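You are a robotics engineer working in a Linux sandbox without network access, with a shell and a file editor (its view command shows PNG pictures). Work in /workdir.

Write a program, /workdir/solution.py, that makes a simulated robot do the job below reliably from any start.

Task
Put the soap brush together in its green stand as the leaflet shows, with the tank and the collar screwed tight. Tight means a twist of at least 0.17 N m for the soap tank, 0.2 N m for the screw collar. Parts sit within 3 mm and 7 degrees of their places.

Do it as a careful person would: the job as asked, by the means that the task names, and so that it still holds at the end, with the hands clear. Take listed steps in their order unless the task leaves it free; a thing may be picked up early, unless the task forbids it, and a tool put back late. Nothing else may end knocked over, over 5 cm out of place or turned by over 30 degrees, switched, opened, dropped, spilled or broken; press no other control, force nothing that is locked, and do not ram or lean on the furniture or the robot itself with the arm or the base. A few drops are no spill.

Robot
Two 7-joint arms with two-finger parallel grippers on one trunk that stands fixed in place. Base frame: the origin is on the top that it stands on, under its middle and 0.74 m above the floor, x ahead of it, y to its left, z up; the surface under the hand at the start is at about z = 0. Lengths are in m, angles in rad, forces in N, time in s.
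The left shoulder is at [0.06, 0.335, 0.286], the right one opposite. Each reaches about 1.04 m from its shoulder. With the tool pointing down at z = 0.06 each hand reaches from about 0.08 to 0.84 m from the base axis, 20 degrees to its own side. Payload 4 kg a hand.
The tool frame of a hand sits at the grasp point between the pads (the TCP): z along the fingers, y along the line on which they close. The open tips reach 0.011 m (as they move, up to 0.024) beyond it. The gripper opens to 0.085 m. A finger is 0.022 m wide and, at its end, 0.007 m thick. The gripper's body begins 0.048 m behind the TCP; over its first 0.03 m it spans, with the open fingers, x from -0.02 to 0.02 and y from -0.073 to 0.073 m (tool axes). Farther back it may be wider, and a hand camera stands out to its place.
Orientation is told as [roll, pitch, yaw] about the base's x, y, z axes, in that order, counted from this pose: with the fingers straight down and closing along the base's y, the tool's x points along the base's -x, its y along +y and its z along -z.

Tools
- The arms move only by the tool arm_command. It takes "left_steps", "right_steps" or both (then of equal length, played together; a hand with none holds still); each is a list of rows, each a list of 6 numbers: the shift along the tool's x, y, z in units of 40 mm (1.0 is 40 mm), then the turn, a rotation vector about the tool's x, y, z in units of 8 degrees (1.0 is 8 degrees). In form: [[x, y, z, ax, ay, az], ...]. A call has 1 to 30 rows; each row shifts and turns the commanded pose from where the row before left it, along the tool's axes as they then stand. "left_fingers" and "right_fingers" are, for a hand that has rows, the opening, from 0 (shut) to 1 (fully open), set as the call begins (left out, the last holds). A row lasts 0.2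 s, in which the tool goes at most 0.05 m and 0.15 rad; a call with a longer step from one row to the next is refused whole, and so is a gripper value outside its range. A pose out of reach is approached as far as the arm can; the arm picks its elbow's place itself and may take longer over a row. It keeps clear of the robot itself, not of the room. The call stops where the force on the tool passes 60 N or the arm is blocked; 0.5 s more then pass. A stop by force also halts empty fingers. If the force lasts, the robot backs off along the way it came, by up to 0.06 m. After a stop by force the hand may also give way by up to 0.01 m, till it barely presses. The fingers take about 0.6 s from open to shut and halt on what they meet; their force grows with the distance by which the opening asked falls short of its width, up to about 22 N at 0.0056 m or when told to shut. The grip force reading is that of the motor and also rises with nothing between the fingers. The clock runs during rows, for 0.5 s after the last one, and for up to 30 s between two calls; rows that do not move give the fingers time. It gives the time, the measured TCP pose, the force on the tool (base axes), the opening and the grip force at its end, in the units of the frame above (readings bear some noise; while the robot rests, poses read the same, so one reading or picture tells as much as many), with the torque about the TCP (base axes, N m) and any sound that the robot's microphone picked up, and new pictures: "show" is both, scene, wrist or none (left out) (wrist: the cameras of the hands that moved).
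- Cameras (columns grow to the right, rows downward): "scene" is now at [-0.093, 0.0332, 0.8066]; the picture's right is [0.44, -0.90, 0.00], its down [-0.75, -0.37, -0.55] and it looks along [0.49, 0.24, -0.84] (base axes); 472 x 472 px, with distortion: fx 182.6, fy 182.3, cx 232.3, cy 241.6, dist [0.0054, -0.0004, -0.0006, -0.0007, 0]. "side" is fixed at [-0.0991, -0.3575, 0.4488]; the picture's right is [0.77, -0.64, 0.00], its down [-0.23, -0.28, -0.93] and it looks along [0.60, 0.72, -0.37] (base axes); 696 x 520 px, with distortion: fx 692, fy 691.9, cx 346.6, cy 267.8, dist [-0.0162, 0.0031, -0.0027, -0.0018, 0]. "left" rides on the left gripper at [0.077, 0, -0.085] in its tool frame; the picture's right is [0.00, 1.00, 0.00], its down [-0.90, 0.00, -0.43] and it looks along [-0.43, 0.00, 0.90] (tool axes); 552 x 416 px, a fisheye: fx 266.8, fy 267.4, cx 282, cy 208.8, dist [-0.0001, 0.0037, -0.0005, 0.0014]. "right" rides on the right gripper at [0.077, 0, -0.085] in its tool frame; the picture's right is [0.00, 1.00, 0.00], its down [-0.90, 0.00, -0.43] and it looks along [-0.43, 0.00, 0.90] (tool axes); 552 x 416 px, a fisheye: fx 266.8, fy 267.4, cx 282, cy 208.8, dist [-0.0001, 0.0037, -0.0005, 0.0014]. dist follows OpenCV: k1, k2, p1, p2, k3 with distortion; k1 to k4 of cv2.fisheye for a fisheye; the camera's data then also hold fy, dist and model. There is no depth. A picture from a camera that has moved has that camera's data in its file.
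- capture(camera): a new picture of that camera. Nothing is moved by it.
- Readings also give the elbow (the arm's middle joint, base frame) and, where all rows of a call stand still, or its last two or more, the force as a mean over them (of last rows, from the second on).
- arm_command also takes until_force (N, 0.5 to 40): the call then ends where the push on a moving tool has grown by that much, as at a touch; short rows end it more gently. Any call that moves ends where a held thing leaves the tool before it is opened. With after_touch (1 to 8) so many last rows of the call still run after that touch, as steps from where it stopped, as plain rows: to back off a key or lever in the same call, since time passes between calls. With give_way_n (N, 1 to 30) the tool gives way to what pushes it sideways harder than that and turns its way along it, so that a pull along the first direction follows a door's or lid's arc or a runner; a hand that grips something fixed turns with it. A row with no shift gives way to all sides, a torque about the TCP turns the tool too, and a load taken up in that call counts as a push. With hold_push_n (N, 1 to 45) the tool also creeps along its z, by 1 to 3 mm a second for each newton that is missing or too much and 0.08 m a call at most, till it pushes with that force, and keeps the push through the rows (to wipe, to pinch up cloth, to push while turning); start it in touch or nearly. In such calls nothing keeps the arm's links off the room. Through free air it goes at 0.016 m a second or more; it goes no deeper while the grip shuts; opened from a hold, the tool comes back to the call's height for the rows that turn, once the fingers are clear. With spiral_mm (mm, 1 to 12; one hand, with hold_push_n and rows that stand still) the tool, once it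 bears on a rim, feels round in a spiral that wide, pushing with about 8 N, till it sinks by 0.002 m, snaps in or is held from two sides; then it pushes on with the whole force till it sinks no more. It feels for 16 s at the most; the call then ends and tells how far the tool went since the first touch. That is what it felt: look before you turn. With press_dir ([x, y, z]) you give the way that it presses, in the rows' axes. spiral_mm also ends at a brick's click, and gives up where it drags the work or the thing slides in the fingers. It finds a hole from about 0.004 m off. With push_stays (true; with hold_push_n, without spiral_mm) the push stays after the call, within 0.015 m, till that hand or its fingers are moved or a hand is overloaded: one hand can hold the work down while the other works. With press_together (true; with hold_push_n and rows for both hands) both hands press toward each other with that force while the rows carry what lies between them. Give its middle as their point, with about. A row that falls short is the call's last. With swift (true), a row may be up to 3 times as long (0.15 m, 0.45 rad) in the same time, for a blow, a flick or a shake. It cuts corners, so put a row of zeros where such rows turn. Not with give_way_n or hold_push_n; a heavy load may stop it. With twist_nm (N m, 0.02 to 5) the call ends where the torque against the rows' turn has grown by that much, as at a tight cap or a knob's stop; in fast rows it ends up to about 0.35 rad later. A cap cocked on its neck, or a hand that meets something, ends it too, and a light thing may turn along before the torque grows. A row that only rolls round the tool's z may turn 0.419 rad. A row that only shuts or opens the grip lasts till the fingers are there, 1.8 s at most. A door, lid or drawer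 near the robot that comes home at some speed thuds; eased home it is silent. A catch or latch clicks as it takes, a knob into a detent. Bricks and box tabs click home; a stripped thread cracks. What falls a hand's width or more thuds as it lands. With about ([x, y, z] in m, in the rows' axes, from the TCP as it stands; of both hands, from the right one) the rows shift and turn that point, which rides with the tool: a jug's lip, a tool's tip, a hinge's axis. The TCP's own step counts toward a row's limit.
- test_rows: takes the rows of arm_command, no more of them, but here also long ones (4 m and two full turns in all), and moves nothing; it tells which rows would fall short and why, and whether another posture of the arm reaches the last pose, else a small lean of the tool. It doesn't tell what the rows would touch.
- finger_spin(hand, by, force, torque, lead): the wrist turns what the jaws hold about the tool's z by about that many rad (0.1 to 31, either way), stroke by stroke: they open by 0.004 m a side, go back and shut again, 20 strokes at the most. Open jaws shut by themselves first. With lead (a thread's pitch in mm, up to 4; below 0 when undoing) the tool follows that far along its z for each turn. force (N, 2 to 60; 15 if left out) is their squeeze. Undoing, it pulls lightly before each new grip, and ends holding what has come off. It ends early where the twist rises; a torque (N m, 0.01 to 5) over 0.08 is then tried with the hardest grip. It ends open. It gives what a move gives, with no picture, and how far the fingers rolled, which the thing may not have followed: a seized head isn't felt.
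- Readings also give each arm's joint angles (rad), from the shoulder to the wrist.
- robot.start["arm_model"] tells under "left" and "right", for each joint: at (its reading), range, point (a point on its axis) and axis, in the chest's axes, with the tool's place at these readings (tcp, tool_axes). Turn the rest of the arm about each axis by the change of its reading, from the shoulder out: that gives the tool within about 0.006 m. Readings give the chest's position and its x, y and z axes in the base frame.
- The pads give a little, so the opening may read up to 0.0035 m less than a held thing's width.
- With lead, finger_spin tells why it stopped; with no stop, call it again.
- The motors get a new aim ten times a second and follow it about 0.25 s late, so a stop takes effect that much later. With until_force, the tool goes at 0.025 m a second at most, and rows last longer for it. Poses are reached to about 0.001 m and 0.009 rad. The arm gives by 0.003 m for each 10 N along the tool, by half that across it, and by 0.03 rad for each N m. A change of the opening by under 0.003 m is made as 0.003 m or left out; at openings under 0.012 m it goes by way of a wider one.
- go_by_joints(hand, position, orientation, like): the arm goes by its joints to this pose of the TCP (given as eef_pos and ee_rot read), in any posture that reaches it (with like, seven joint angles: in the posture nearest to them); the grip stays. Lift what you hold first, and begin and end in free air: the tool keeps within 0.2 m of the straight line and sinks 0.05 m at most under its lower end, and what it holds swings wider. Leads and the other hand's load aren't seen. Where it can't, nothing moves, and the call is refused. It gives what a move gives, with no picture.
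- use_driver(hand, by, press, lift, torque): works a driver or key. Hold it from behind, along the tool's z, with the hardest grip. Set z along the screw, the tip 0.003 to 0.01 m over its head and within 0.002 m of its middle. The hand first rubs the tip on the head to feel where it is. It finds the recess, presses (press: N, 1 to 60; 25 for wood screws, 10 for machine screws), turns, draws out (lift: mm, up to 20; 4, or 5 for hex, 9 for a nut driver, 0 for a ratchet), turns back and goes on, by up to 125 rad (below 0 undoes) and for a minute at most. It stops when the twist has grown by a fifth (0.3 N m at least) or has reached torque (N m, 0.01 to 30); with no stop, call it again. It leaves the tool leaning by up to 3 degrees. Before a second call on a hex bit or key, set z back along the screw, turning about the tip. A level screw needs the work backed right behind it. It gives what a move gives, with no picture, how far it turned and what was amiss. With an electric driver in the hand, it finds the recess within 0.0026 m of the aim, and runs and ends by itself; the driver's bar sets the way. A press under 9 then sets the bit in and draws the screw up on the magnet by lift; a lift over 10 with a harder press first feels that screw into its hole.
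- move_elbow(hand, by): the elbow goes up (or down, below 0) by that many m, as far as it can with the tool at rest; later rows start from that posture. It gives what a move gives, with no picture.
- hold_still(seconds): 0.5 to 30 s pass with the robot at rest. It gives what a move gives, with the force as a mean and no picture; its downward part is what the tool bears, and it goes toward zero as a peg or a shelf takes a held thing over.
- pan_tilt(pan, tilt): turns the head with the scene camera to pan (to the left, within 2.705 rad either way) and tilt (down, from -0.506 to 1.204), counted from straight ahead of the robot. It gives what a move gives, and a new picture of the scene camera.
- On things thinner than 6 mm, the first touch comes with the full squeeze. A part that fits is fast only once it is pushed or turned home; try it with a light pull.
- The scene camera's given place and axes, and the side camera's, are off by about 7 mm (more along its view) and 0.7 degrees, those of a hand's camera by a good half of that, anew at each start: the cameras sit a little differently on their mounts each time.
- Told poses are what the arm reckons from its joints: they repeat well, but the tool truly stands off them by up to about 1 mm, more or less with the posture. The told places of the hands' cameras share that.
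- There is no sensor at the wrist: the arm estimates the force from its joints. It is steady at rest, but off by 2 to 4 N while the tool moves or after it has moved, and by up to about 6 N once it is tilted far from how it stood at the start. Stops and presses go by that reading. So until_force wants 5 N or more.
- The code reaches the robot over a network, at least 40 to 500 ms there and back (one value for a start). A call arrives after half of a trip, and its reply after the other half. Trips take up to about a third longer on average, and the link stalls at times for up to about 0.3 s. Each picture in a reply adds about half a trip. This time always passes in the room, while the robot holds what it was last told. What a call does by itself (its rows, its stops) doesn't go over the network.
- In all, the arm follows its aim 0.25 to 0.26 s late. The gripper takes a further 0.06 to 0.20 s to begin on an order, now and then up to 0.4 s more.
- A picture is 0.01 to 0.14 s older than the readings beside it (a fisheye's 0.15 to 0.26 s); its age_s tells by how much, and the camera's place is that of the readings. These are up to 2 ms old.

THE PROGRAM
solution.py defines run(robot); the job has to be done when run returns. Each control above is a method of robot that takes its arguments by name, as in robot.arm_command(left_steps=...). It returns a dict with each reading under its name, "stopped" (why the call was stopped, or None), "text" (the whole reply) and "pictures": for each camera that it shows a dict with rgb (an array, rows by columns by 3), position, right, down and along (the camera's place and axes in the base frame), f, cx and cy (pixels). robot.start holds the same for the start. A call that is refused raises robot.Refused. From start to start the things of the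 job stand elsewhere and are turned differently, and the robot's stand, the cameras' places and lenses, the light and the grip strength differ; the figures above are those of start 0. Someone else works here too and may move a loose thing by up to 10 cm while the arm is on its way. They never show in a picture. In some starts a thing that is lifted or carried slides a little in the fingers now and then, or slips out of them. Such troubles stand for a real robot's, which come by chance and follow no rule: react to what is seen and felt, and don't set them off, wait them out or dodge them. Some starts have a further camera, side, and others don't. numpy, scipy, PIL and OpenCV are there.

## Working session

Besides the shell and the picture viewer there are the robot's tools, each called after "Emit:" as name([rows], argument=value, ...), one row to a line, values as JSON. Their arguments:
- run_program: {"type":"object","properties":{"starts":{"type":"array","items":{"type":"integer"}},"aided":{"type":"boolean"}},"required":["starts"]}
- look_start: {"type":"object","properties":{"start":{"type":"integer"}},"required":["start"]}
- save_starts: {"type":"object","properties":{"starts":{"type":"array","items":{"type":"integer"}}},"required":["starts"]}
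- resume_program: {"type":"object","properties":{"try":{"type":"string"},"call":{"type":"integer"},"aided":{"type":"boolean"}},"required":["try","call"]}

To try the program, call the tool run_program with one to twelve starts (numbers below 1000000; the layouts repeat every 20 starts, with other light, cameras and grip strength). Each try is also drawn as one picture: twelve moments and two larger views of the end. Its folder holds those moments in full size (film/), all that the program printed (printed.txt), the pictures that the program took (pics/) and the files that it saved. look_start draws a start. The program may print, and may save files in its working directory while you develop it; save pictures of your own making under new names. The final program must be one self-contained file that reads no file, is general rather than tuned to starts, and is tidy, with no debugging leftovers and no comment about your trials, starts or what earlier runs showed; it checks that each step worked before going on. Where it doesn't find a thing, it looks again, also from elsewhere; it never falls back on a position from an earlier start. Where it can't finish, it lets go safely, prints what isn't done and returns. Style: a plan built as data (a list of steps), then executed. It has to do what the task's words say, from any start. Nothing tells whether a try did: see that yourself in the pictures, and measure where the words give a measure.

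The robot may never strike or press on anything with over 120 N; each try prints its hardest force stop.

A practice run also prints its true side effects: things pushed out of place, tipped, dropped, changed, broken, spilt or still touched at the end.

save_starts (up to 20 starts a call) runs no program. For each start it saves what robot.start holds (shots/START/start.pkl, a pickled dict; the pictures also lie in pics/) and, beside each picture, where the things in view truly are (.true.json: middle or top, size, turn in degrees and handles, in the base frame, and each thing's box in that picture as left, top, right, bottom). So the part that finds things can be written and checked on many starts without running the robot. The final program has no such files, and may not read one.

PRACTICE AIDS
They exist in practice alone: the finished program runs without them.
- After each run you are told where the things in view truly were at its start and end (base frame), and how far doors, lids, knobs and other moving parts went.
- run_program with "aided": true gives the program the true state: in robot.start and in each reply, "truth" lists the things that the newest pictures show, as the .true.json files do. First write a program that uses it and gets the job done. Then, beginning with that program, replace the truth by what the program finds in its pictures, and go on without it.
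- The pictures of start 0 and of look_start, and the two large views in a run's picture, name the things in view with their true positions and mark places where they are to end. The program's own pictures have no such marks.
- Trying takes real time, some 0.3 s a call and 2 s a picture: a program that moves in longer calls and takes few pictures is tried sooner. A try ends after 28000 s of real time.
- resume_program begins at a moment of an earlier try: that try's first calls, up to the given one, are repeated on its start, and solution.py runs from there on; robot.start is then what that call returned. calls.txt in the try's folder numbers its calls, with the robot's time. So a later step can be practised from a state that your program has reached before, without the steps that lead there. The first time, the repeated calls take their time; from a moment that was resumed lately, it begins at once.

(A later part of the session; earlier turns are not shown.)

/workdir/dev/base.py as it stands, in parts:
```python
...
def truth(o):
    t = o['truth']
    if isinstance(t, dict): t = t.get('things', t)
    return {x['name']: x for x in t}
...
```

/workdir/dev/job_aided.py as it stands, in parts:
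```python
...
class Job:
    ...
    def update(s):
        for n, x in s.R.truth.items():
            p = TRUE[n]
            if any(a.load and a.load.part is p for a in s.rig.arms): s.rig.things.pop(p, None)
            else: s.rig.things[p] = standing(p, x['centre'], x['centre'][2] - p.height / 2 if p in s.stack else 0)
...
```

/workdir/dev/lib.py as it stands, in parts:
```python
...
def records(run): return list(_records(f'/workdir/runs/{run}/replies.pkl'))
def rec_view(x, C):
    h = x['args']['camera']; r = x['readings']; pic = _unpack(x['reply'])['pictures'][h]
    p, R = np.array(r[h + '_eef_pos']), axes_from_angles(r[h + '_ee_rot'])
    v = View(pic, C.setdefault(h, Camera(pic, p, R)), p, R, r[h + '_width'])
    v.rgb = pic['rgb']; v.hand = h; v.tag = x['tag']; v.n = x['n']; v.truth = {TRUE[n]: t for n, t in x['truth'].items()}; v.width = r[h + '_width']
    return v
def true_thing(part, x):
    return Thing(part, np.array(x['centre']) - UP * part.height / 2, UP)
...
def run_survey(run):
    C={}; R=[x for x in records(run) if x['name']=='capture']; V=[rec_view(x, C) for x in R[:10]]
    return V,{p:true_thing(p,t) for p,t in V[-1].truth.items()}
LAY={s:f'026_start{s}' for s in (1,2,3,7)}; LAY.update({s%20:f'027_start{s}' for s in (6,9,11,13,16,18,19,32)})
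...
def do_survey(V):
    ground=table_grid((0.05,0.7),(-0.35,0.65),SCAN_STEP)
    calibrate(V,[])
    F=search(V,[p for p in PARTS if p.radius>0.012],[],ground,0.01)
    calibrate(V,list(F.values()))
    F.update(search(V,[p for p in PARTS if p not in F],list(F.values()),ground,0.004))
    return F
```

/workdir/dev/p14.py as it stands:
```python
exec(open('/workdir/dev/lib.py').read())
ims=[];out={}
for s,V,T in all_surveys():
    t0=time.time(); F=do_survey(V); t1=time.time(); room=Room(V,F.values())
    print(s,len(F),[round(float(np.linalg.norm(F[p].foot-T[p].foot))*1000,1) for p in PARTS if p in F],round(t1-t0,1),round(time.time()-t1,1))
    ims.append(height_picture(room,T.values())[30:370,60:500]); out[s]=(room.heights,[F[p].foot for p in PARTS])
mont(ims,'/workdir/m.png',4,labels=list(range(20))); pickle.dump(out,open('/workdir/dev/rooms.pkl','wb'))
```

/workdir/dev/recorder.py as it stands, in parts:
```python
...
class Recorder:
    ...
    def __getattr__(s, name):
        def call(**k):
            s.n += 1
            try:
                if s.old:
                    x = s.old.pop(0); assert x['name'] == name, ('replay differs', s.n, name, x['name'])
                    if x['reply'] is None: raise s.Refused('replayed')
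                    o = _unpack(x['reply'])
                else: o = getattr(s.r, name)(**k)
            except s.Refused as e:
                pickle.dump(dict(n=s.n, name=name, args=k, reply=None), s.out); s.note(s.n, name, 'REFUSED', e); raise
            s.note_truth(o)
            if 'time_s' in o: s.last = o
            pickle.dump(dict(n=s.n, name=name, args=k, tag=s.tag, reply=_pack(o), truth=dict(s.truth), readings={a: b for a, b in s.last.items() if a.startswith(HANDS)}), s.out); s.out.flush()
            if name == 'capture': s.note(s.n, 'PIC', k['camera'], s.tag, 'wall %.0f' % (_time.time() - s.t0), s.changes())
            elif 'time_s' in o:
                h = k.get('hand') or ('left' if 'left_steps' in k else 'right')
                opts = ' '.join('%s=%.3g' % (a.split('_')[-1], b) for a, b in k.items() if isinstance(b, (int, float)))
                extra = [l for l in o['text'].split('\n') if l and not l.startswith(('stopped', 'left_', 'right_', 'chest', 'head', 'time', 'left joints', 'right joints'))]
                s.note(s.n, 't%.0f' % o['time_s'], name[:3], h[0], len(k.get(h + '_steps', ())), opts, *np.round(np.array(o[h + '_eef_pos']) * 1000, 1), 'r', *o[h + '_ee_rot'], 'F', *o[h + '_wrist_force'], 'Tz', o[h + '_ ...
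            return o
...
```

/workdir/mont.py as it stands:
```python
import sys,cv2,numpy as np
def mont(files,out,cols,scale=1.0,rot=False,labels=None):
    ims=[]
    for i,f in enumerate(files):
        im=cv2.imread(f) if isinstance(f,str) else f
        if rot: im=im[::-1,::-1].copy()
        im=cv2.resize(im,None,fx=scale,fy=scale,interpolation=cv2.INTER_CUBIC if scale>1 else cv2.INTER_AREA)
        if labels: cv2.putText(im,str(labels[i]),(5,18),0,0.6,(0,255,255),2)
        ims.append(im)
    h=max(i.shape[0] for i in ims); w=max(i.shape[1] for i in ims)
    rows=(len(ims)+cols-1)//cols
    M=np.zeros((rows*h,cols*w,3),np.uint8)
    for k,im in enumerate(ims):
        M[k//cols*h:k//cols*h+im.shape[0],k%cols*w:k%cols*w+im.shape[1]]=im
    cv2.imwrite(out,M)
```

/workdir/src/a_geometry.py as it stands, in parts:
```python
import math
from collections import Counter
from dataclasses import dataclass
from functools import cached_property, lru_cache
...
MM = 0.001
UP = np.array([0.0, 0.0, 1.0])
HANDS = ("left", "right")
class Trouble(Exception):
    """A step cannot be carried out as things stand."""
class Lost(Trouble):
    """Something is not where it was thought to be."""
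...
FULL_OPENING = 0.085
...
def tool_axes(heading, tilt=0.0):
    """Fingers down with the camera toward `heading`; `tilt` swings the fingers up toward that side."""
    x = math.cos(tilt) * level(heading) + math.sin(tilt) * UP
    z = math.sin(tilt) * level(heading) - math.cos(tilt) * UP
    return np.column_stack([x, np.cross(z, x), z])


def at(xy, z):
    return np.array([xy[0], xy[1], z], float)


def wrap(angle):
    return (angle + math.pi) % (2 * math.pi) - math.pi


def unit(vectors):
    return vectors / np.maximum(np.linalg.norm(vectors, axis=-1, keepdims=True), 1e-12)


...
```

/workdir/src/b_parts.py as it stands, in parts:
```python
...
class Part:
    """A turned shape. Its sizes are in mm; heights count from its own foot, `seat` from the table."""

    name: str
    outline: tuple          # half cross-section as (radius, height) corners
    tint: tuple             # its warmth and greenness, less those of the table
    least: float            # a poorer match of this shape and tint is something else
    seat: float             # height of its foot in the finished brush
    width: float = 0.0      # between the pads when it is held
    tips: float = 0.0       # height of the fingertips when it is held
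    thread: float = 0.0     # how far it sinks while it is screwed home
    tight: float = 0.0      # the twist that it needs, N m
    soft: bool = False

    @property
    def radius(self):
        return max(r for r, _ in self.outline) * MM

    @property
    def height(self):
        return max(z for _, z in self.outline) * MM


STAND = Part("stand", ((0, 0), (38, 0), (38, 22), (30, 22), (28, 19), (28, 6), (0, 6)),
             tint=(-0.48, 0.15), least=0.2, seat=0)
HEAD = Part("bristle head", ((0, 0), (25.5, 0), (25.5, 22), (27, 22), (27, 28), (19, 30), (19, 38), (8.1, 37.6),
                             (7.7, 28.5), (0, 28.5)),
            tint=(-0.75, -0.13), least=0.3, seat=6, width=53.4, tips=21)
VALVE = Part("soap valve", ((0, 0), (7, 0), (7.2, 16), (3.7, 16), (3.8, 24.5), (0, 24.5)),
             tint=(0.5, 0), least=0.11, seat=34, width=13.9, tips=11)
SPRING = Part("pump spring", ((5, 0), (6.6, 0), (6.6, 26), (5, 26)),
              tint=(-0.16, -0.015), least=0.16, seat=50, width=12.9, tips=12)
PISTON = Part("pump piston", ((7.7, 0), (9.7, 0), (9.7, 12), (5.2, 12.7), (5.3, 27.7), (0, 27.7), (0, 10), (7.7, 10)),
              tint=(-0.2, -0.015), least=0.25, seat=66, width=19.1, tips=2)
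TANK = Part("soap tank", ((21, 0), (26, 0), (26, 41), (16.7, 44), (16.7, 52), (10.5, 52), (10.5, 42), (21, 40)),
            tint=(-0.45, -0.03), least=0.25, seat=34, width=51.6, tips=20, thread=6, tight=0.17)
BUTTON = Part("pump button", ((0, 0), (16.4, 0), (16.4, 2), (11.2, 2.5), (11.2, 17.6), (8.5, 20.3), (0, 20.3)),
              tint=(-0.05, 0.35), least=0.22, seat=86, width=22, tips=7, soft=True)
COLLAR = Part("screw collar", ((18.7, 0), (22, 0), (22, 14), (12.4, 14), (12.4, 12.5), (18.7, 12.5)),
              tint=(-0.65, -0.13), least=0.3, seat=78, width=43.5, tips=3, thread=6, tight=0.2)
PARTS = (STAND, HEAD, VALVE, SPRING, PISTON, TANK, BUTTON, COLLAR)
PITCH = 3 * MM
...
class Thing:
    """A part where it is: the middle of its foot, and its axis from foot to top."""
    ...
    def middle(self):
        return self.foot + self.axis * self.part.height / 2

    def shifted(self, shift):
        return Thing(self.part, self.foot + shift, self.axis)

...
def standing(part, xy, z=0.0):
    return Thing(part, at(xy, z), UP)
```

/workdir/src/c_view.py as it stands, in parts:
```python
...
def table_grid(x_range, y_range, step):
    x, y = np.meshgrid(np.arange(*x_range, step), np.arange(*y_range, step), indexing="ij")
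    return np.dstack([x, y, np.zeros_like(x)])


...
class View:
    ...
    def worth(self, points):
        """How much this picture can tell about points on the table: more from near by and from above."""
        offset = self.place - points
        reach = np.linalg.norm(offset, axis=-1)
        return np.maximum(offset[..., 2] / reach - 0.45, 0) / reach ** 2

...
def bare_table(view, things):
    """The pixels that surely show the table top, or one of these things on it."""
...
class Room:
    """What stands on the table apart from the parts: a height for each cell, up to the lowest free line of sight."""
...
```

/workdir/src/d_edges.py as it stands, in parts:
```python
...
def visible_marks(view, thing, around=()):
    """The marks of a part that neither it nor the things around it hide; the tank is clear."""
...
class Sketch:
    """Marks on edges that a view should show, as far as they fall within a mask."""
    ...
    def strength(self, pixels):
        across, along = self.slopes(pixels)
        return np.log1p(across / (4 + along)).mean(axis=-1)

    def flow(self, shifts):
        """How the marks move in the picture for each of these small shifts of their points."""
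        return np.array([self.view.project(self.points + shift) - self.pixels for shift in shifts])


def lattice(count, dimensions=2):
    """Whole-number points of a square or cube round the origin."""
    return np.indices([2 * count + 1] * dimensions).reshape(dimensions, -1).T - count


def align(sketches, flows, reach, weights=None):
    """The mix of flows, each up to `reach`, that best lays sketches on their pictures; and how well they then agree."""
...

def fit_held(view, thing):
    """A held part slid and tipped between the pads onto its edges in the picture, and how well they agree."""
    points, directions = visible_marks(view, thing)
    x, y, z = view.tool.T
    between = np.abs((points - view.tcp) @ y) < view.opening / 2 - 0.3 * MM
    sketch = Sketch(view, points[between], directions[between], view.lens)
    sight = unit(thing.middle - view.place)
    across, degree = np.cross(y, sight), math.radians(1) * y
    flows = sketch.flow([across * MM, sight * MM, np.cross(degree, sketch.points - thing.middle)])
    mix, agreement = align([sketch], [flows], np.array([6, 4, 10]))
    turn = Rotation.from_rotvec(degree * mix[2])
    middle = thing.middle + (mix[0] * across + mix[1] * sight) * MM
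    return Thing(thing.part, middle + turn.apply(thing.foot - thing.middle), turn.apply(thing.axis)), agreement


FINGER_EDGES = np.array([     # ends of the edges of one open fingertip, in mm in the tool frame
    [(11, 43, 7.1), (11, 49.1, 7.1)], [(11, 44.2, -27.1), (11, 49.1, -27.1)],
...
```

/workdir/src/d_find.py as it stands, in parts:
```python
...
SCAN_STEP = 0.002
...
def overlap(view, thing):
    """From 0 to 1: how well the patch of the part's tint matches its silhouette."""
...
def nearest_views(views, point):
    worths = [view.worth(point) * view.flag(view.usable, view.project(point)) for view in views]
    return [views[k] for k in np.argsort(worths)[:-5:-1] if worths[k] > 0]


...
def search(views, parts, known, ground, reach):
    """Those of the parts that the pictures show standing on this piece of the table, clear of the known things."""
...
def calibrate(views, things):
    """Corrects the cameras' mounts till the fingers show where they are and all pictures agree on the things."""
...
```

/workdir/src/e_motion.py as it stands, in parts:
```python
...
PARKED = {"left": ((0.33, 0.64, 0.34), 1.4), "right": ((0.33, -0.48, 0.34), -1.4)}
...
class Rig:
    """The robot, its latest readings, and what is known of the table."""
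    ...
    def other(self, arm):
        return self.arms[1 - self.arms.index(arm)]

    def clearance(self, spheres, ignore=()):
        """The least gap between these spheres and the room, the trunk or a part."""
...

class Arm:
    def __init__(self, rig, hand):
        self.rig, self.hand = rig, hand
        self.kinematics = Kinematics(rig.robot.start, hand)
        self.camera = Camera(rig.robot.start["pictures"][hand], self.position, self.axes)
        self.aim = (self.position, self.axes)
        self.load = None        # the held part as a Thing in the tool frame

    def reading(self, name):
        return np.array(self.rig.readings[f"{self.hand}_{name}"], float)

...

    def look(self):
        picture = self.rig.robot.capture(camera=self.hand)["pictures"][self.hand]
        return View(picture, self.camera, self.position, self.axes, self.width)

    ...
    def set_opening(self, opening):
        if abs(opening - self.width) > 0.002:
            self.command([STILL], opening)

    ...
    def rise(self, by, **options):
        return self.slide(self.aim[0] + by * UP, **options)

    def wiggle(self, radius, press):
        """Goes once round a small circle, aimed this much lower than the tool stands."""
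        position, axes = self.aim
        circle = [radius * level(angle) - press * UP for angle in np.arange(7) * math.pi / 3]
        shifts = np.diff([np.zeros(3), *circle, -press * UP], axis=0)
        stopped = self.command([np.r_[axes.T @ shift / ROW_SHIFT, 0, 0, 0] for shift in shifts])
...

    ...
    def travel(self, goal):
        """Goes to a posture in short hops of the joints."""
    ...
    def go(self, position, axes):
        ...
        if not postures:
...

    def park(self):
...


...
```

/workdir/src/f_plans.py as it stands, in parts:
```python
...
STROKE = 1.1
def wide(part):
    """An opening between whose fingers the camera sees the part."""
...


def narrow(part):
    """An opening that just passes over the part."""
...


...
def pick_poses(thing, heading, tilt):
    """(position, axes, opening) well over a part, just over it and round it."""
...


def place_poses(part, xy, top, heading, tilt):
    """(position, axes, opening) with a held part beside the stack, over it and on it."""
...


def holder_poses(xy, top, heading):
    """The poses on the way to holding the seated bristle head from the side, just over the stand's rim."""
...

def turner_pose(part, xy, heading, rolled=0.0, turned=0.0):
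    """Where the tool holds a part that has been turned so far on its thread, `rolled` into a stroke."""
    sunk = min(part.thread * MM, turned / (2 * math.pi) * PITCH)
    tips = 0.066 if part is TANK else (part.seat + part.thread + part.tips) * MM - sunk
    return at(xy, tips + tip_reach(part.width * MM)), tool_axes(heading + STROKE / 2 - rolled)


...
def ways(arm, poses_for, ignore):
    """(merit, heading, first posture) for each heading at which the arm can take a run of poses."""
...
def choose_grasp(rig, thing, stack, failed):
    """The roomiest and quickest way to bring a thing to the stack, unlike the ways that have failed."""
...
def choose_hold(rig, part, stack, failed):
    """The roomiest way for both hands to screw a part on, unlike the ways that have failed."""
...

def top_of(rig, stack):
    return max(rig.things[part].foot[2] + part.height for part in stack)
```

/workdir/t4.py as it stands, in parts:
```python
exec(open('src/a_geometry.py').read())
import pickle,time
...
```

```bash
cd /workdir && cat > src/g_job.py <<'E'


# ---------------------------------------------------------------- the job

FIND = ("find", None)
PLAN = [FIND,
        ("fit", HEAD), ("fit", VALVE), ("fit", SPRING), ("fit", PISTON),
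        ("fit", TANK), ("screw", TANK),
        ("fit", BUTTON),
        ("fit", COLLAR), ("screw", COLLAR)]
ATTEMPTS = 7

SURVEY = [("left", (0.33, 0.36, 0.32), 1.9), ("left", *PARKED["left"]),
          ("right", (0.25, 0.05, 0.30), 2.9), ("right", (0.33, 0.10, 0.30), 1.57), ("right", (0.55, -0.12, 0.35), 0.0),
          ("right", (0.32, -0.05, 0.30), -0.9), ("right", *PARKED["right"]),
          ("left", (0.55, 0.36, 0.35), 0.0), ("left", (0.55, 0.10, 0.35), 0.0), ("left", (0.33, 0.17, 0.30), -1.57)]
TABLE = table_grid((0.05, 0.7), (-0.35, 0.65), SCAN_STEP)
WIGGLES = (1 * MM, 1.5 * MM, 2.5 * MM, 3.5 * MM, 3.5 * MM)
FINE_TURN, SPARE_TWIST = 0.08, 0.13


class Job:
    def __init__(self, robot):
        self.rig = Rig(robot)
        self.things = self.rig.things
        self.done = set()
        self.failed = defaultdict(list)     # the grasps and holds that each step has begun with
        self.turned = defaultdict(float)    # how far each part has gone on its thread
        self.doubted = set()
        self.origin = None                  # the pose in which the held part was taken

    @property
    def stack(self):
        """The stand and what is in it, from the bottom up."""
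        return [STAND] + [part for part in PARTS if ("fit", part) in self.done]

    # ---- looking

    def find(self, _):
        """Surveys the table till every part is found, from new sides each time."""
        first = STAND not in self.things
        views = self.survey(0.0)
        if not first:
            self.follow_stack(views)
            self.review_stack()
        for swing in (None, 0.9, -0.9):
            views += self.survey(swing) if swing else []
            missing = self.sight(views, first)
            if not missing:
                return
        raise Lost(f"the {missing[0].name} is nowhere to be seen")

    def survey(self, swing):
        """Pictures from well above the table; with a swing, from other places and sides."""
        arms, views = dict(zip(HANDS, self.rig.arms)), []
        for arm in arms.values():
            if arm.position[2] < 0.3 or arm.width < 0.08:
                arm.slide(at(arm.position, max(arm.position[2], 0.32)), opening=FULL_OPENING)
        if self.rig.room:
            arms["right"].park()
        for hand, position, heading in SURVEY:
            if swing and position != PARKED[hand][0]:
                position, heading = position + 0.05 * np.array([-0.5, swing, 0]), heading + swing
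            with suppress(Trouble) if swing else nullcontext():
                arms[hand].go(position, tool_axes(heading))
                views.append(arms[hand].look())
        return views

    def sight(self, views, first):
        """Places the loose parts and maps the room; returns the parts that the pictures don't show."""
        found = {} if first else {part: self.things[part] for part in self.stack}
        if first:
            calibrate(views, [])
        found |= search(views, [part for part in PARTS if part.radius > 0.012 and part not in found],
                        found.values(), TABLE, 0.01)
        if first:
            calibrate(views, list(found.values()))
        found |= search(views, [part for part in PARTS if part.radius <= 0.012 and part not in found],
                        found.values(), TABLE, 0.004)
        self.things.clear()
        self.things.update(found)
        self.rig.room = Room(views, found.values())
        return [part for part in PARTS if part not in found]

    def seated(self, part):
        """A part as it should now stand in the stack."""
        lift = 0 if ("screw", part) in self.done else part.thread * MM - sinking(part, self.turned[part])
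        return standing(part, self.things[STAND].foot, part.seat * MM + lift)

    def restack(self, xy):
        self.things[STAND] = standing(STAND, xy)
        self.things.update({part: self.seated(part) for part in self.stack})

    def fit_stacked(self, view, part, reach):
        """A part of the stack where the picture shows it, and how well it matches."""
        around = [self.things[other] for other in self.stack if other is not part]
        thing, agreement = fit(view, self.seated(part), reach, around)
        return thing, agreement, overlap(view, thing) if agreement else 0.0

    def locate_stack(self, view, reach=0.006):
        """Sets the stack's place by the highest of its broad parts."""
        part = [part for part in self.stack if part.radius > 0.02][-1]
        thing, agreement, match = self.fit_stacked(view, part, reach)
        if agreement < 0.4 or match < 0.2:
            raise Lost(f"the {part.name} is not where it stood")
        self.restack(thing.foot)

    def follow_stack(self, views):
        """Moves the stack to where most pictures show it."""
        part = [part for part in self.stack if part.radius > 0.02][-1]
        for reach in (0.01, 0.12):
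            fits = [self.fit_stacked(view, part, reach) for view in nearest_views(views, self.things[part].middle)]
            feet = [thing.foot for thing, agreement, match in fits if agreement > 0.35 and match > 0.3]
            if len(feet) > 1:
                return self.restack(np.median(feet, axis=0))
        raise Lost("the stand is nowhere to be seen")

    def shows_seated(self, view, part):
        _, agreement, match = self.fit_stacked(view, part, 0.004 if part is SPRING else 0.0025)
        return agreement > 0.45 and agreement * match > part.least

    def review_stack(self):
        """Looks at the stack from close by, to learn which part is now its highest."""
        arm, position, axes = choose_lookout(self.rig, self.stack)
        self.rig.other(arm).park()
        arm.go(position, axes)
        view = arm.look()
        self.locate_stack(view)
        coming = PARTS[len(self.stack):][:1]
        if coming and coming[0] not in self.things and self.shows_seated(view, coming[0]):
            self.done.add(("fit", coming[0]))
        while self.stack[-1].radius < 0.02 and not self.shows_seated(view, self.stack[-1]):
            self.things.pop(self.stack[-1])
            self.done.remove(("fit", self.stack[-1]))
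        self.restack(self.things[STAND].foot)

    def check_loose(self, view, target=None):
        """Sets the target's place by the picture, and sees that the loose parts round it haven't been moved."""
        for part, thing in self.things.items():
            others = [other for other in self.things.values() if other is not thing]
            if part is target:
                self.things[part], agreement = fit(view, thing, 0.006, others)
                if agreement < 0.3 or agreement * overlap(view, self.things[part]) < 0.1:
                    raise Lost(f"the {part.name} is not where it stood")
            elif part not in self.stack and (target, part) not in self.doubted and self.rig.in_sight(view, thing):
                fitted, agreement = fit(view, thing, 0.005)
                if agreement and agreement * overlap(view, fitted) < 0.07:
                    self.doubted.add((target, part))
                    raise Lost(f"the {part.name} is not where it stood")

    # ---- putting a part in its place

    def fit(self, part):
        grasp = choose_grasp(self.rig, self.things[part], self.stack, self.failed["fit", part])
        self.failed["fit", part].append(grasp)
        arm = grasp.arm
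        self.rig.other(arm).park()
        self.pick(arm, part, lambda thing: pick_poses(thing, grasp.pick_heading, grasp.tilt))
        self.insert(arm, part, grasp)
        height = self.seated(part).middle[2] + 0.05
        self.release(arm, max(height, top_of(self.rig, self.stack) + 0.05 + part.height / 2) - self.seated(part).foot[2])
        view = arm.look()
        if part.radius < 0.02:
            self.locate_stack(view)
        if not self.shows_seated(view, part):
            raise Lost(f"the {part.name} is not seen in its place")
        self.done.add(("fit", part))
        self.restack(self.things[STAND].foot)
        self.locate_stack(view)

    def pick(self, arm, part, poses_for):
        """Takes a loose part after two looks, and lifts it."""
        position, axes, opening = poses_for(self.things[part])[0]
        arm.set_opening(opening)
        arm.go(position, axes)
        self.check_loose(arm.look(), part)
        arm.slide(*poses_for(self.things[part])[1])
        self.check_loose(arm.look(), part)
        _, (over, axes, _), (position, _, opening) = poses_for(self.things[part])
        if np.linalg.norm(over - arm.aim[0]) > 1.5 * MM:
            arm.slide(over)
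        if arm.slide(position, axes, opening, until_force=8) and arm.position[2] > position[2] + 2 * MM:
            raise Lost(f"the fingers met something on their way to the {part.name}")
        arm.set_opening(part.grip)
        if not arm.grips(part):
            raise Lost(f"the fingers did not close on the {part.name}")
        thing = self.things.pop(part)
        arm.load = Thing(part, axes.T @ (thing.foot - position), axes.T @ thing.axis)
        self.origin = (position, axes)
        arm.rise(0.075)

    def check_load(self, arm, view):
        """Sees that the held part still sits in the fingers as it was taken."""
        part = arm.load.part
        if not arm.grips(part):
            raise Lost(f"the {part.name} has slipped out of the fingers")
        slide, tip = load_shift(view, Thing(part, view.tcp + view.tool @ arm.load.foot, view.tool @ arm.load.axis))
        if abs(slide) > 2 * MM or abs(tip) > math.radians(7):
            raise Trouble(f"the {part.name} has slid in the fingers")

    def insert(self, arm, part, grasp):
        """Brings the held part over the stack and feels it down into its seat."""
        def poses():
            return place_poses(part, self.things[STAND].foot, top_of(self.rig, self.stack),
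                               grasp.place_heading, grasp.tilt)

        arm.go(*poses()[0][:2])
        view = arm.look()
        self.check_load(arm, view)
        self.locate_stack(view)
        _, (over, axes, _), (seat, _, _) = poses()
        arm.slide(over, axes)
        for radius in (*WIGGLES, None):
            touched = arm.slide(seat - 0.003 * UP, step=0.0025, until_force=6)
            height = arm.position[2]
            if not arm.grips(part):
                raise Lost(f"the {part.name} has slipped out of the fingers")
            if height < seat[2] + 0.0022:
                return
            if radius:
                arm.wiggle(radius, 0.0025)
                if height - arm.position[2] < 0.0015:
                    arm.rise(0.004)
        raise Trouble(f"the {part.name} does not go down into its seat")

    def release(self, arm, lift):
        part, arm.load = arm.load.part, None
        arm.set_opening(narrow(part) + 0.002)
        arm.rise(lift)

    def put_back(self, arm):
        """Sets the held part down where it was taken."""
        part, (position, axes) = arm.load.part, self.origin
        arm.go(position + 0.05 * UP, axes)
        arm.slide(position + 0.015 * UP)
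        arm.slide(position - 0.004 * UP, step=0.0025, until_force=6)
        self.things[part] = Thing(part, position + axes @ arm.load.foot, axes @ arm.load.axis)
        self.release(arm, part.height + 0.03)

    # ---- screwing a part tight

    def screw(self, part):
        hold = choose_hold(self.rig, part, self.stack, self.failed["screw", part])
        self.failed["screw", part].append(hold)
        holder, turner = hold.holder, self.rig.other(hold.holder)
        turner.park()
        self.take_hold(holder, hold)
        turner.set_opening(wide(part))
        turner.travel(hold.turner_posture)
        self.locate_stack(turner.look())
        position, axes = turner_pose(part, self.things[STAND].foot, hold.heading, 0, self.turned[part])
        turner.slide(position + 0.04 * UP, axes)
        if turner.slide(position, axes, narrow(part), until_force=8) and turner.position[2] > position[2] + 2 * MM:
            raise Lost(f"the fingers met something on their way to the {part.name}")
        self.tighten(holder, turner, part, hold.heading)
        turner.slide(turner.aim[0] + 0.08 * UP, opening=narrow(part))
        turner.park()
        above, _, back, _ = holder_poses(self.things[STAND].foot, top_of(self.rig, self.stack), hold.heading)
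        holder.slide(*back)
        holder.slide(*above)
        self.locate_stack(holder.look())
        self.done.add(("screw", part))

    def take_hold(self, holder, hold):
        """Grips the bristle head from the side, so that it can't turn."""
        holder.set_opening(FULL_OPENING)
        holder.travel(hold.holder_posture)
        view = holder.look()
        self.locate_stack(view)
        self.check_loose(view)
        above, _, back, round_ = holder_poses(self.things[STAND].foot, top_of(self.rig, self.stack), hold.heading)
        holder.slide(*above[:2])
        for position, axes, _ in (back, round_):
            if holder.slide(position, axes, until_force=8) and np.linalg.norm(holder.position - position) > 2 * MM:
                raise Lost("the fingers met something on their way to the bristle head")
        holder.set_opening(HEAD.grip)
        if not holder.grips(HEAD):
            raise Lost("the fingers did not close on the bristle head")

    def twist(self, holder):
        """The clockwise torque about the brush's axis that the resting hand feels."""
        arm = holder.position - self.things[STAND].foot
        return -(holder.reading("torque") + np.cross(arm, holder.reading("wrist_force")))[2]

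    def tighten(self, holder, turner, part, heading):
        """Turns in strokes, and toward the thread's end in small steps, till the holding hand feels the twist."""
        xy, length = self.things[STAND].foot, part.thread * MM / PITCH * 2 * math.pi
        slack = []
        while self.turned[part] < 1.75 * length:
            turner.slide(*turner_pose(part, xy, heading, 0, self.turned[part]), narrow(part))
            slack.append(self.twist(holder))
            before, rolled = self.turned[part], 0.0
            while rolled < STROKE - FINE_TURN:
                step = np.clip(length - 0.9 - self.turned[part], FINE_TURN, STROKE - rolled)
                position, axes = turner_pose(part, xy, heading, rolled + step, before + rolled + step)
                turner.slide(position - 0.5 * MM * UP, axes, None if rolled else part.grip, twist_nm=0.6)
                if not (turner.grips(part) and holder.grips(HEAD)):
                    raise Lost(f"the {part.name} is no longer between the fingers")
                rolled = max(rolled + 0.02, wrap(heading + STROKE / 2 - math.atan2(turner.axes[1, 0], turner.axes[0, 0])))
                self.turned[part] = before + rolled
                if self.feels(holder, np.mean(slack[-5:]) + part.tight + SPARE_TWIST):
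                    if self.turned[part] < length - 0.8 * math.pi:
                        raise Trouble(f"the {part.name} binds before it is down")
                    return
        raise Trouble(f"the {part.name} turns without getting tight")

    def feels(self, holder, twist):
        """Whether the holding hand feels this twist, and still does in the mean of more readings."""
        readings = [self.twist(holder)]
        while np.mean(readings) > twist and len(readings) < 3:
            self.rig.readings = self.rig.robot.hold_still(seconds=0.5)
            readings.append(self.twist(holder))
        return np.mean(readings) > twist

    # ---- after a setback

    def let_go(self):
        """Frees the hands, the higher one first, and takes them well above the table."""
        for arm in sorted(self.rig.arms, key=lambda arm: -arm.position[2]):
            with suppress(Trouble, self.rig.robot.Refused):
                if not arm.load and arm.position[2] < 0.17:
                    arm.set_opening(min(FULL_OPENING, arm.width + 0.014))
                if arm.position[2] < 0.17:
                    arm.slide(at(arm.position, 0.17), until_force=20)
                if arm.load and arm.grips(arm.load.part):
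                    self.put_back(arm)
                elif arm.load:
                    arm.load = None
                arm.park()
        if len(self.things) < len(PARTS):
            self.done.discard(FIND)


def run(robot):
    job, setbacks = Job(robot), Counter()
    while (step := next((step for step in PLAN if step not in job.done), None)) and setbacks[step] < ATTEMPTS:
        verb, part = step
        try:
            getattr(job, verb)(part)
            job.done.add(step)
        except (Trouble, robot.Refused) as trouble:
            print(f"Setback: {trouble}.")
            setbacks[step] += 1
            if isinstance(trouble, Lost):
                job.done.discard(FIND)
            job.let_go()
    job.let_go()
    undone = [f"{verb} the {part.name}" for verb, part in PLAN[1:] if (verb, part) not in job.done]
    print(f"Not done: {', '.join(undone)}." if undone else "The brush is put together and screwed tight.")
E
python - <<'E'
import re
def sub(f,a,b):
    s=open(f).read(); assert a in s,(f,a); open(f,'w').write(s.replace(a,b))
sub('src/a_geometry.py',"from collections import Counter\n","from collections import Counter, defaultdict\nfrom contextlib import nullcontext, suppress\n")
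sub('src/b_parts.py',"    soft: bool = False\n","    grip: float = 0.0       # the opening that is asked for to hold it, m; only a soft part is spared the full squeeze\n")
sub('src/b_parts.py',"soft=True","grip=0.0185")
sub('src/b_parts.py',"width=22, tips=7","width=21, tips=7")
sub('src/f_plans.py','''def turner_pose(part, xy, heading, rolled=0.0, turned=0.0):
    """Where the tool holds a part that has been turned so far on its thread, `rolled` into a stroke."""
    sunk = min(part.thread * MM, turned / (2 * math.pi) * PITCH)
    tips = 0.066 if part is TANK else (part.seat + part.thread + part.tips) * MM - sunk
''','''def sinking(part, turned):
    return min(part.thread * MM, turned / (2 * math.pi) * PITCH)


def turner_pose(part, xy, heading, rolled=0.0, turned=0.0):
    """Where the tool holds a part that has been turned so far on its thread, `rolled` into a stroke."""
    tips = (69 if part is TANK else part.seat + part.thread + part.tips) * MM - sinking(part, turned)
''')
sub('src/f_plans.py','''def top_of(rig, stack):''','''def choose_lookout(rig, stack):
    """A hand and a pose from which to see the stack between the open fingers."""
    position = at(rig.things[STAND].foot, top_of(rig, stack) + 0.085)
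    found = [(merit - 0.0005 * abs(posture[6] - arm.joints[6]), arm, heading) for arm in rig.arms
             for merit, heading, posture in ways(arm, lambda heading: [(position, tool_axes(heading), FULL_OPENING)], stack)]
    if not found:
        raise Trouble("the stand is out of reach")
    _, arm, heading = max(found, key=lambda way: way[0])
    return arm, position, tool_axes(heading)


def top_of(rig, stack):''')
sub('src/e_motion.py','''

class Arm:''','''
    def in_sight(self, view, thing):
        """Whether a thing stands near the camera with nothing between them."""
        line = np.linspace(thing.middle + 0.03 * unit(view.place - thing.middle), view.place, 20)
        spheres = np.column_stack([line, np.full(len(line), thing.part.radius)])
        return view.worth(thing.middle) > 4 and self.clearance(spheres, [thing.part]) > -0.003


class Arm:''')
sub('src/e_motion.py','''    def look(self):''','''    def grips(self, part):
        return -0.0017 < self.width - part.width * MM < 0.003

    def look(self):''')
s=open('src/d_edges.py').read()
old=s[s.index("def fit_held("):s.index("FINGER_EDGES =")]
new='''def load_shift(view, thing):
    """How far a held part has slid across the line of sight, and how far it has tipped between the pads."""
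    points, directions = visible_marks(view, thing)
    closing = view.tool[:, 1]
    between = np.abs((points - view.tcp) @ closing) < view.opening / 2 - 0.3 * MM
    sketch = Sketch(view, points[between], directions[between], view.lens)
    across = np.cross(closing, unit(thing.middle - view.place))
    flows = sketch.flow([across * MM, np.cross(math.radians(1) * closing, sketch.points - thing.middle)])
    (slide, tip), _ = align([sketch], [flows], np.array([8, 15]))
    return slide * MM, math.radians(tip)


'''
open('src/d_edges.py','w').write(s.replace(old,new))
E
cat > /tmp/t.py <<'E'
exec(open('/workdir/dev/lib.py').read())
for s in (1,2,3,7):
    C={}; R=[x for x in records(f'026_start{s}') if x['name']=='capture']
    V=[rec_view(x,C) for x in R if x['tag']=='survey']; F=do_survey(V); row=[]
    for x in R:
        tag=x['tag'].split()[0]
        if tag not in('close','aside','gripped','lifted'): continue
        p=[q for q in PARTS if x['tag'].endswith(q.name)][0]
        v=rec_view(x,C)
        if tag=='close': t,a=fit(v,true_thing(p,v.truth[p]),0.008); continue
        if tag=='gripped': load=(v.tool.T@(t.foot-v.tcp)*[1,0,1],v.tool.T@UP); row.append('| '+p.name.split()[-1]); continue
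        sl,tp=load_shift(v,Thing(p,v.tcp+v.tool@load[0],v.tool@load[1])); row.append('%.1f/%.0f'%(sl*1000,np.degrees(tp)))
    print(s,*row)
E
python /tmp/t.py
```

```text
1 | head -0.3/-1 -0.1/-0 | valve -0.5/-2 -0.4/-2 | spring -0.2/-9 -1.3/-5 | piston -0.1/-1 -0.2/-0 | tank -0.4/0 -0.3/0 | button -0.4/0
2 | head 0.1/-1 0.5/1 | valve 0.4/-1 0.4/-0 | spring 0.3/-0 -0.1/-9 | piston 0.1/-3 0.4/-1 | tank -0.6/0 -0.5/0
3 | head 0.4/-0 0.5/0 | valve -0.2/-1 -0.3/-0 | spring 0.0/-2 0.4/-7 | piston 0.2/-1 -0.9/-2 | tank 0.0/0 0.0/0 | button -0.5/-1 -0.5/-0 | collar 0.2/-1 0.4/0
7 | head -0.2/0 -0.3/-0 | valve -0.8/-2 -0.9/-2 | spring 0.3/-3 -2.2/-17 | piston 0.1/-1 0.2/-1 | tank -0.2/0 -0.0/0 | button -0.5/0 -0.2/1 | collar -0.1/1 -0.2/1
```

```bash
cd /workdir && python - <<'E'
s=open('src/d_edges.py').read()
old=s[s.index("def load_shift("):s.index("FINGER_EDGES =")]
new='''def misfit(view, thing):
    """How much better a held part's edges would agree with the picture had it slid or tipped between the pads."""
    points, directions = visible_marks(view, thing)
    closing = view.tool[:, 1]
    between = np.abs((points - view.tcp) @ closing) < view.opening / 2 - 0.3 * MM
    sketch = Sketch(view, points[between], directions[between], view.lens)
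    across = np.cross(closing, unit(thing.middle - view.place))
    flows = sketch.flow([across * MM, np.cross(math.radians(1) * closing, sketch.points - thing.middle)])
    mixes = lattice(24) * [0.35, 0.8]
    strengths = sketch.strength(sketch.pixels + np.tensordot(mixes, flows, 1))
    return strengths.max() / strengths[(np.abs(mixes) <= [1.3, 4]).all(axis=1)].max()


'''
open('src/d_edges.py','w').write(s.replace(old,new))
E
cat > /tmp/t.py <<'E'
exec(open('/workdir/dev/lib.py').read())
from collections import defaultdict
D=defaultdict(list)
for s in (1,2,3,7):
    C={}; R=[x for x in records(f'026_start{s}') if x['name']=='capture']
    V=[rec_view(x,C) for x in R if x['tag']=='survey']; F=do_survey(V); row=[]
    for x in R:
        tag=x['tag'].split()[0]
        if tag not in('close','aside','gripped','lifted'): continue
        p=[q for q in PARTS if x['tag'].endswith(q.name)][0]
        v=rec_view(x,C)
        if tag=='close': t,a=fit(v,true_thing(p,v.truth[p]),0.008); continue
        if tag=='gripped': load=(v.tool.T@(t.foot-v.tcp)*[1,0,1],v.tool.T@UP); continue
        h=Thing(p,v.tcp+v.tool@load[0],v.tool@load[1])
        def tip(d):
            r=Rotation.from_rotvec(v.tool[:,1]*np.radians(d)); c=v.tcp+v.tool[:,2]*0.017
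            return Thing(p,c+r.apply(h.foot-c),r.apply(h.axis))
        D[p].append([misfit(v,q) for q in (h,h.shifted(UP*0.002),h.shifted(UP*0.004),h.shifted(UP*0.008),h.shifted(v.tool[:,0]*0.003),h.shifted(-v.tool[:,0]*0.003),tip(10),tip(-10),tip(20))])
for p,d in D.items(): print(p.name,'nominal',np.round(np.sort(np.array(d)[:,0])[-3:],2),'min',np.min(d,0)[1:].round(2),'med',np.median(d,0)[1:].round(2))
E
python /tmp/t.py
```

```text
bristle head nominal [1. 1. 1.] min [1.   1.12 1.35 1.11 1.11 1.04 1.05 1.2 ] med [1.01 1.21 1.51 1.29 1.27 1.12 1.14 1.31]
soap valve nominal [1. 1. 1.] min [1.   1.05 1.72 1.45 1.07 1.13 1.08 1.08] med [1.   1.16 2.9  2.18 1.28 1.25 1.13 1.21]
pump spring nominal [1.03 1.05 1.05] min [1.   1.12 1.23 1.06 1.01 1.04 1.   1.04] med [1.04 1.31 1.74 1.27 1.25 1.21 1.04 1.06]
pump piston nominal [1. 1. 1.] min [1.   1.1  1.87 1.32 1.08 1.09 1.05 1.05] med [1.02 1.68 2.29 1.45 1.65 1.19 1.13 1.2 ]
soap tank nominal [1. 1. 1.] min [1.   1.17 1.45 1.26 1.   1.66 1.73 1.67] med [1.   1.31 1.55 1.47 1.05 1.81 1.88 1.83]
pump button nominal [1. 1. 1.] min [1.   1.18 1.89 3.25 1.24 1.03 1.04 1.  ] med [1.   1.28 2.28 3.65 1.32 1.05 1.07 1.  ]
screw collar nominal [1. 1. 1.] min [1.   1.32 2.19 1.33 1.44 1.32 1.13 1.59] med [1.02 1.59 2.26 1.45 1.46 1.35 1.35 1.63]
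```

```bash
cd /workdir && python - <<'E'
def sub(f,a,b):
    s=open(f).read(); assert a in s,(f,a); open(f,'w').write(s.replace(a,b))
sub('src/g_job.py','''        slide, tip = load_shift(view, Thing(part, view.tcp + view.tool @ arm.load.foot, view.tool @ arm.load.axis))
        if abs(slide) > 2 * MM or abs(tip) > math.radians(7):
''','''        if misfit(view, Thing(part, view.tcp + view.tool @ arm.load.foot, view.tool @ arm.load.axis)) > 1.09:
''')
E
time python dev/p14.py
```

```text
0 8 [0.5, 0.6, 1.0, 0.4, 0.7, 0.8, 0.3, 0.8] 3.8 0.7
1 8 [1.0, 0.8, 1.0, 0.9, 0.8, 1.2, 0.5, 1.1] 4.2 0.8
2 8 [0.2, 0.6, 1.0, 1.6, 0.4, 0.8, 0.6, 0.7] 4.2 0.8
3 8 [0.3, 0.6, 0.9, 1.6, 0.2, 0.3, 0.7, 0.3] 4.2 0.8
4 8 [0.4, 0.7, 0.6, 1.0, 0.4, 0.3, 0.2, 0.2] 3.7 0.7
5 8 [0.3, 1.0, 1.1, 1.2, 1.0, 1.0, 0.6, 0.5] 3.5 0.7
6 8 [0.7, 0.2, 1.1, 0.4, 0.4, 0.7, 0.5, 0.5] 4.3 0.8
7 8 [0.5, 0.9, 1.6, 1.4, 1.3, 1.0, 0.7, 0.9] 4.0 0.7
8 8 [0.8, 0.6, 0.3, 1.8, 0.5, 0.8, 0.4, 0.7] 3.2 0.6
9 8 [0.4, 0.3, 0.8, 1.8, 0.5, 1.2, 0.3, 0.3] 4.0 0.8
10 8 [0.5, 0.7, 0.5, 1.8, 0.7, 0.4, 1.0, 0.3] 3.4 0.7
11 8 [1.6, 1.3, 1.1, 2.0, 1.4, 0.7, 1.0, 0.9] 4.3 0.8
12 8 [0.4, 0.8, 0.8, 2.3, 0.4, 0.5, 0.4, 0.5] 4.2 0.8
13 8 [1.1, 0.1, 1.1, 0.3, 0.6, 0.7, 1.2, 0.7] 4.2 0.8
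14 8 [0.2, 0.7, 0.7, 1.2, 0.4, 0.4, 0.7, 0.6] 3.4 0.6
15 8 [0.6, 0.5, 0.4, 0.4, 1.1, 0.5, 0.5, 0.3] 3.5 0.6
16 8 [0.3, 1.1, 1.4, 0.9, 1.5, 0.7, 0.5, 0.6] 4.1 0.8
17 8 [0.9, 1.1, 0.8, 0.6, 0.5, 0.6, 0.5, 0.5] 3.6 0.6
18 8 [0.4, 0.6, 0.9, 0.9, 0.9, 0.5, 0.6, 0.4] 4.1 0.8
19 8 [0.1, 1.0, 0.9, 0.1, 1.5, 0.9, 0.2, 0.6] 4.1 0.8
real	1m34.320s
user	1m34.510s
sys	0m1.424s
```

View /workdir/m.png

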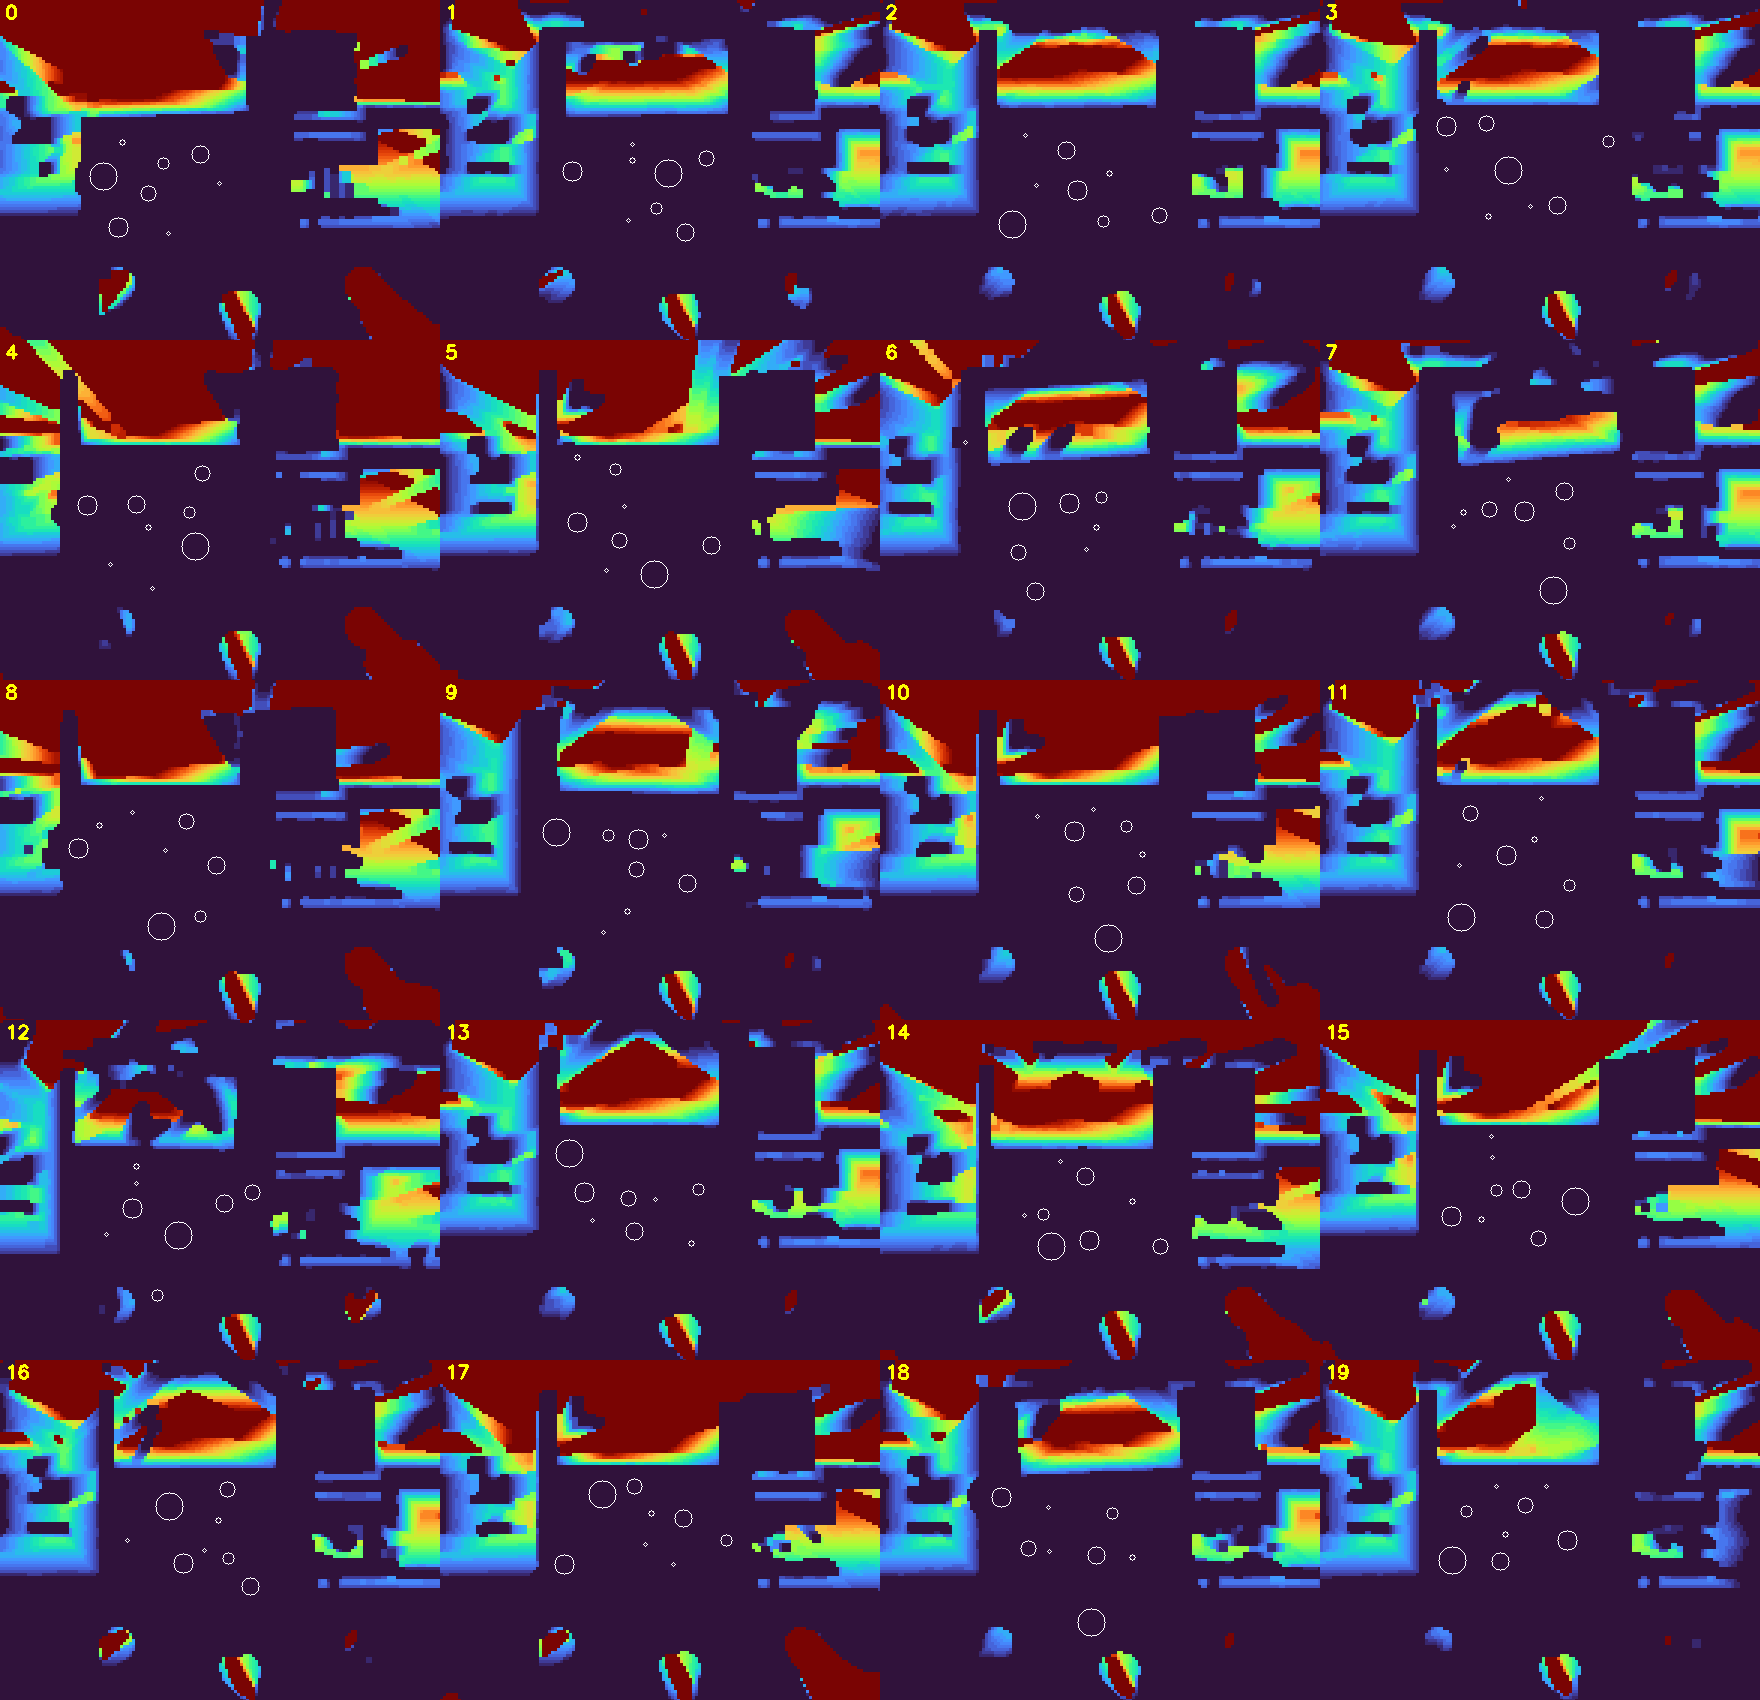

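```bash
cd /workdir && cat > /tmp/t.py <<'E'
exec(open('/workdir/dev/lib.py').read())
ims=[]
for s in (7,12,1):
    V,T=run_survey(LAY[s]); F=do_survey(V)
    for k in (4,7,8,0):
        v=V[k]; b=bare_table(v,F.values()); im=v.rgb[...,::-1].copy(); im[b]=im[b]*0.6+np.array([100,0,100]); ims.append(cv2.resize(im,None,fx=0.8,fy=0.8))
mont(ims,'/workdir/m.png',4)
E
python /tmp/t.py
```

```text
(no output)
```

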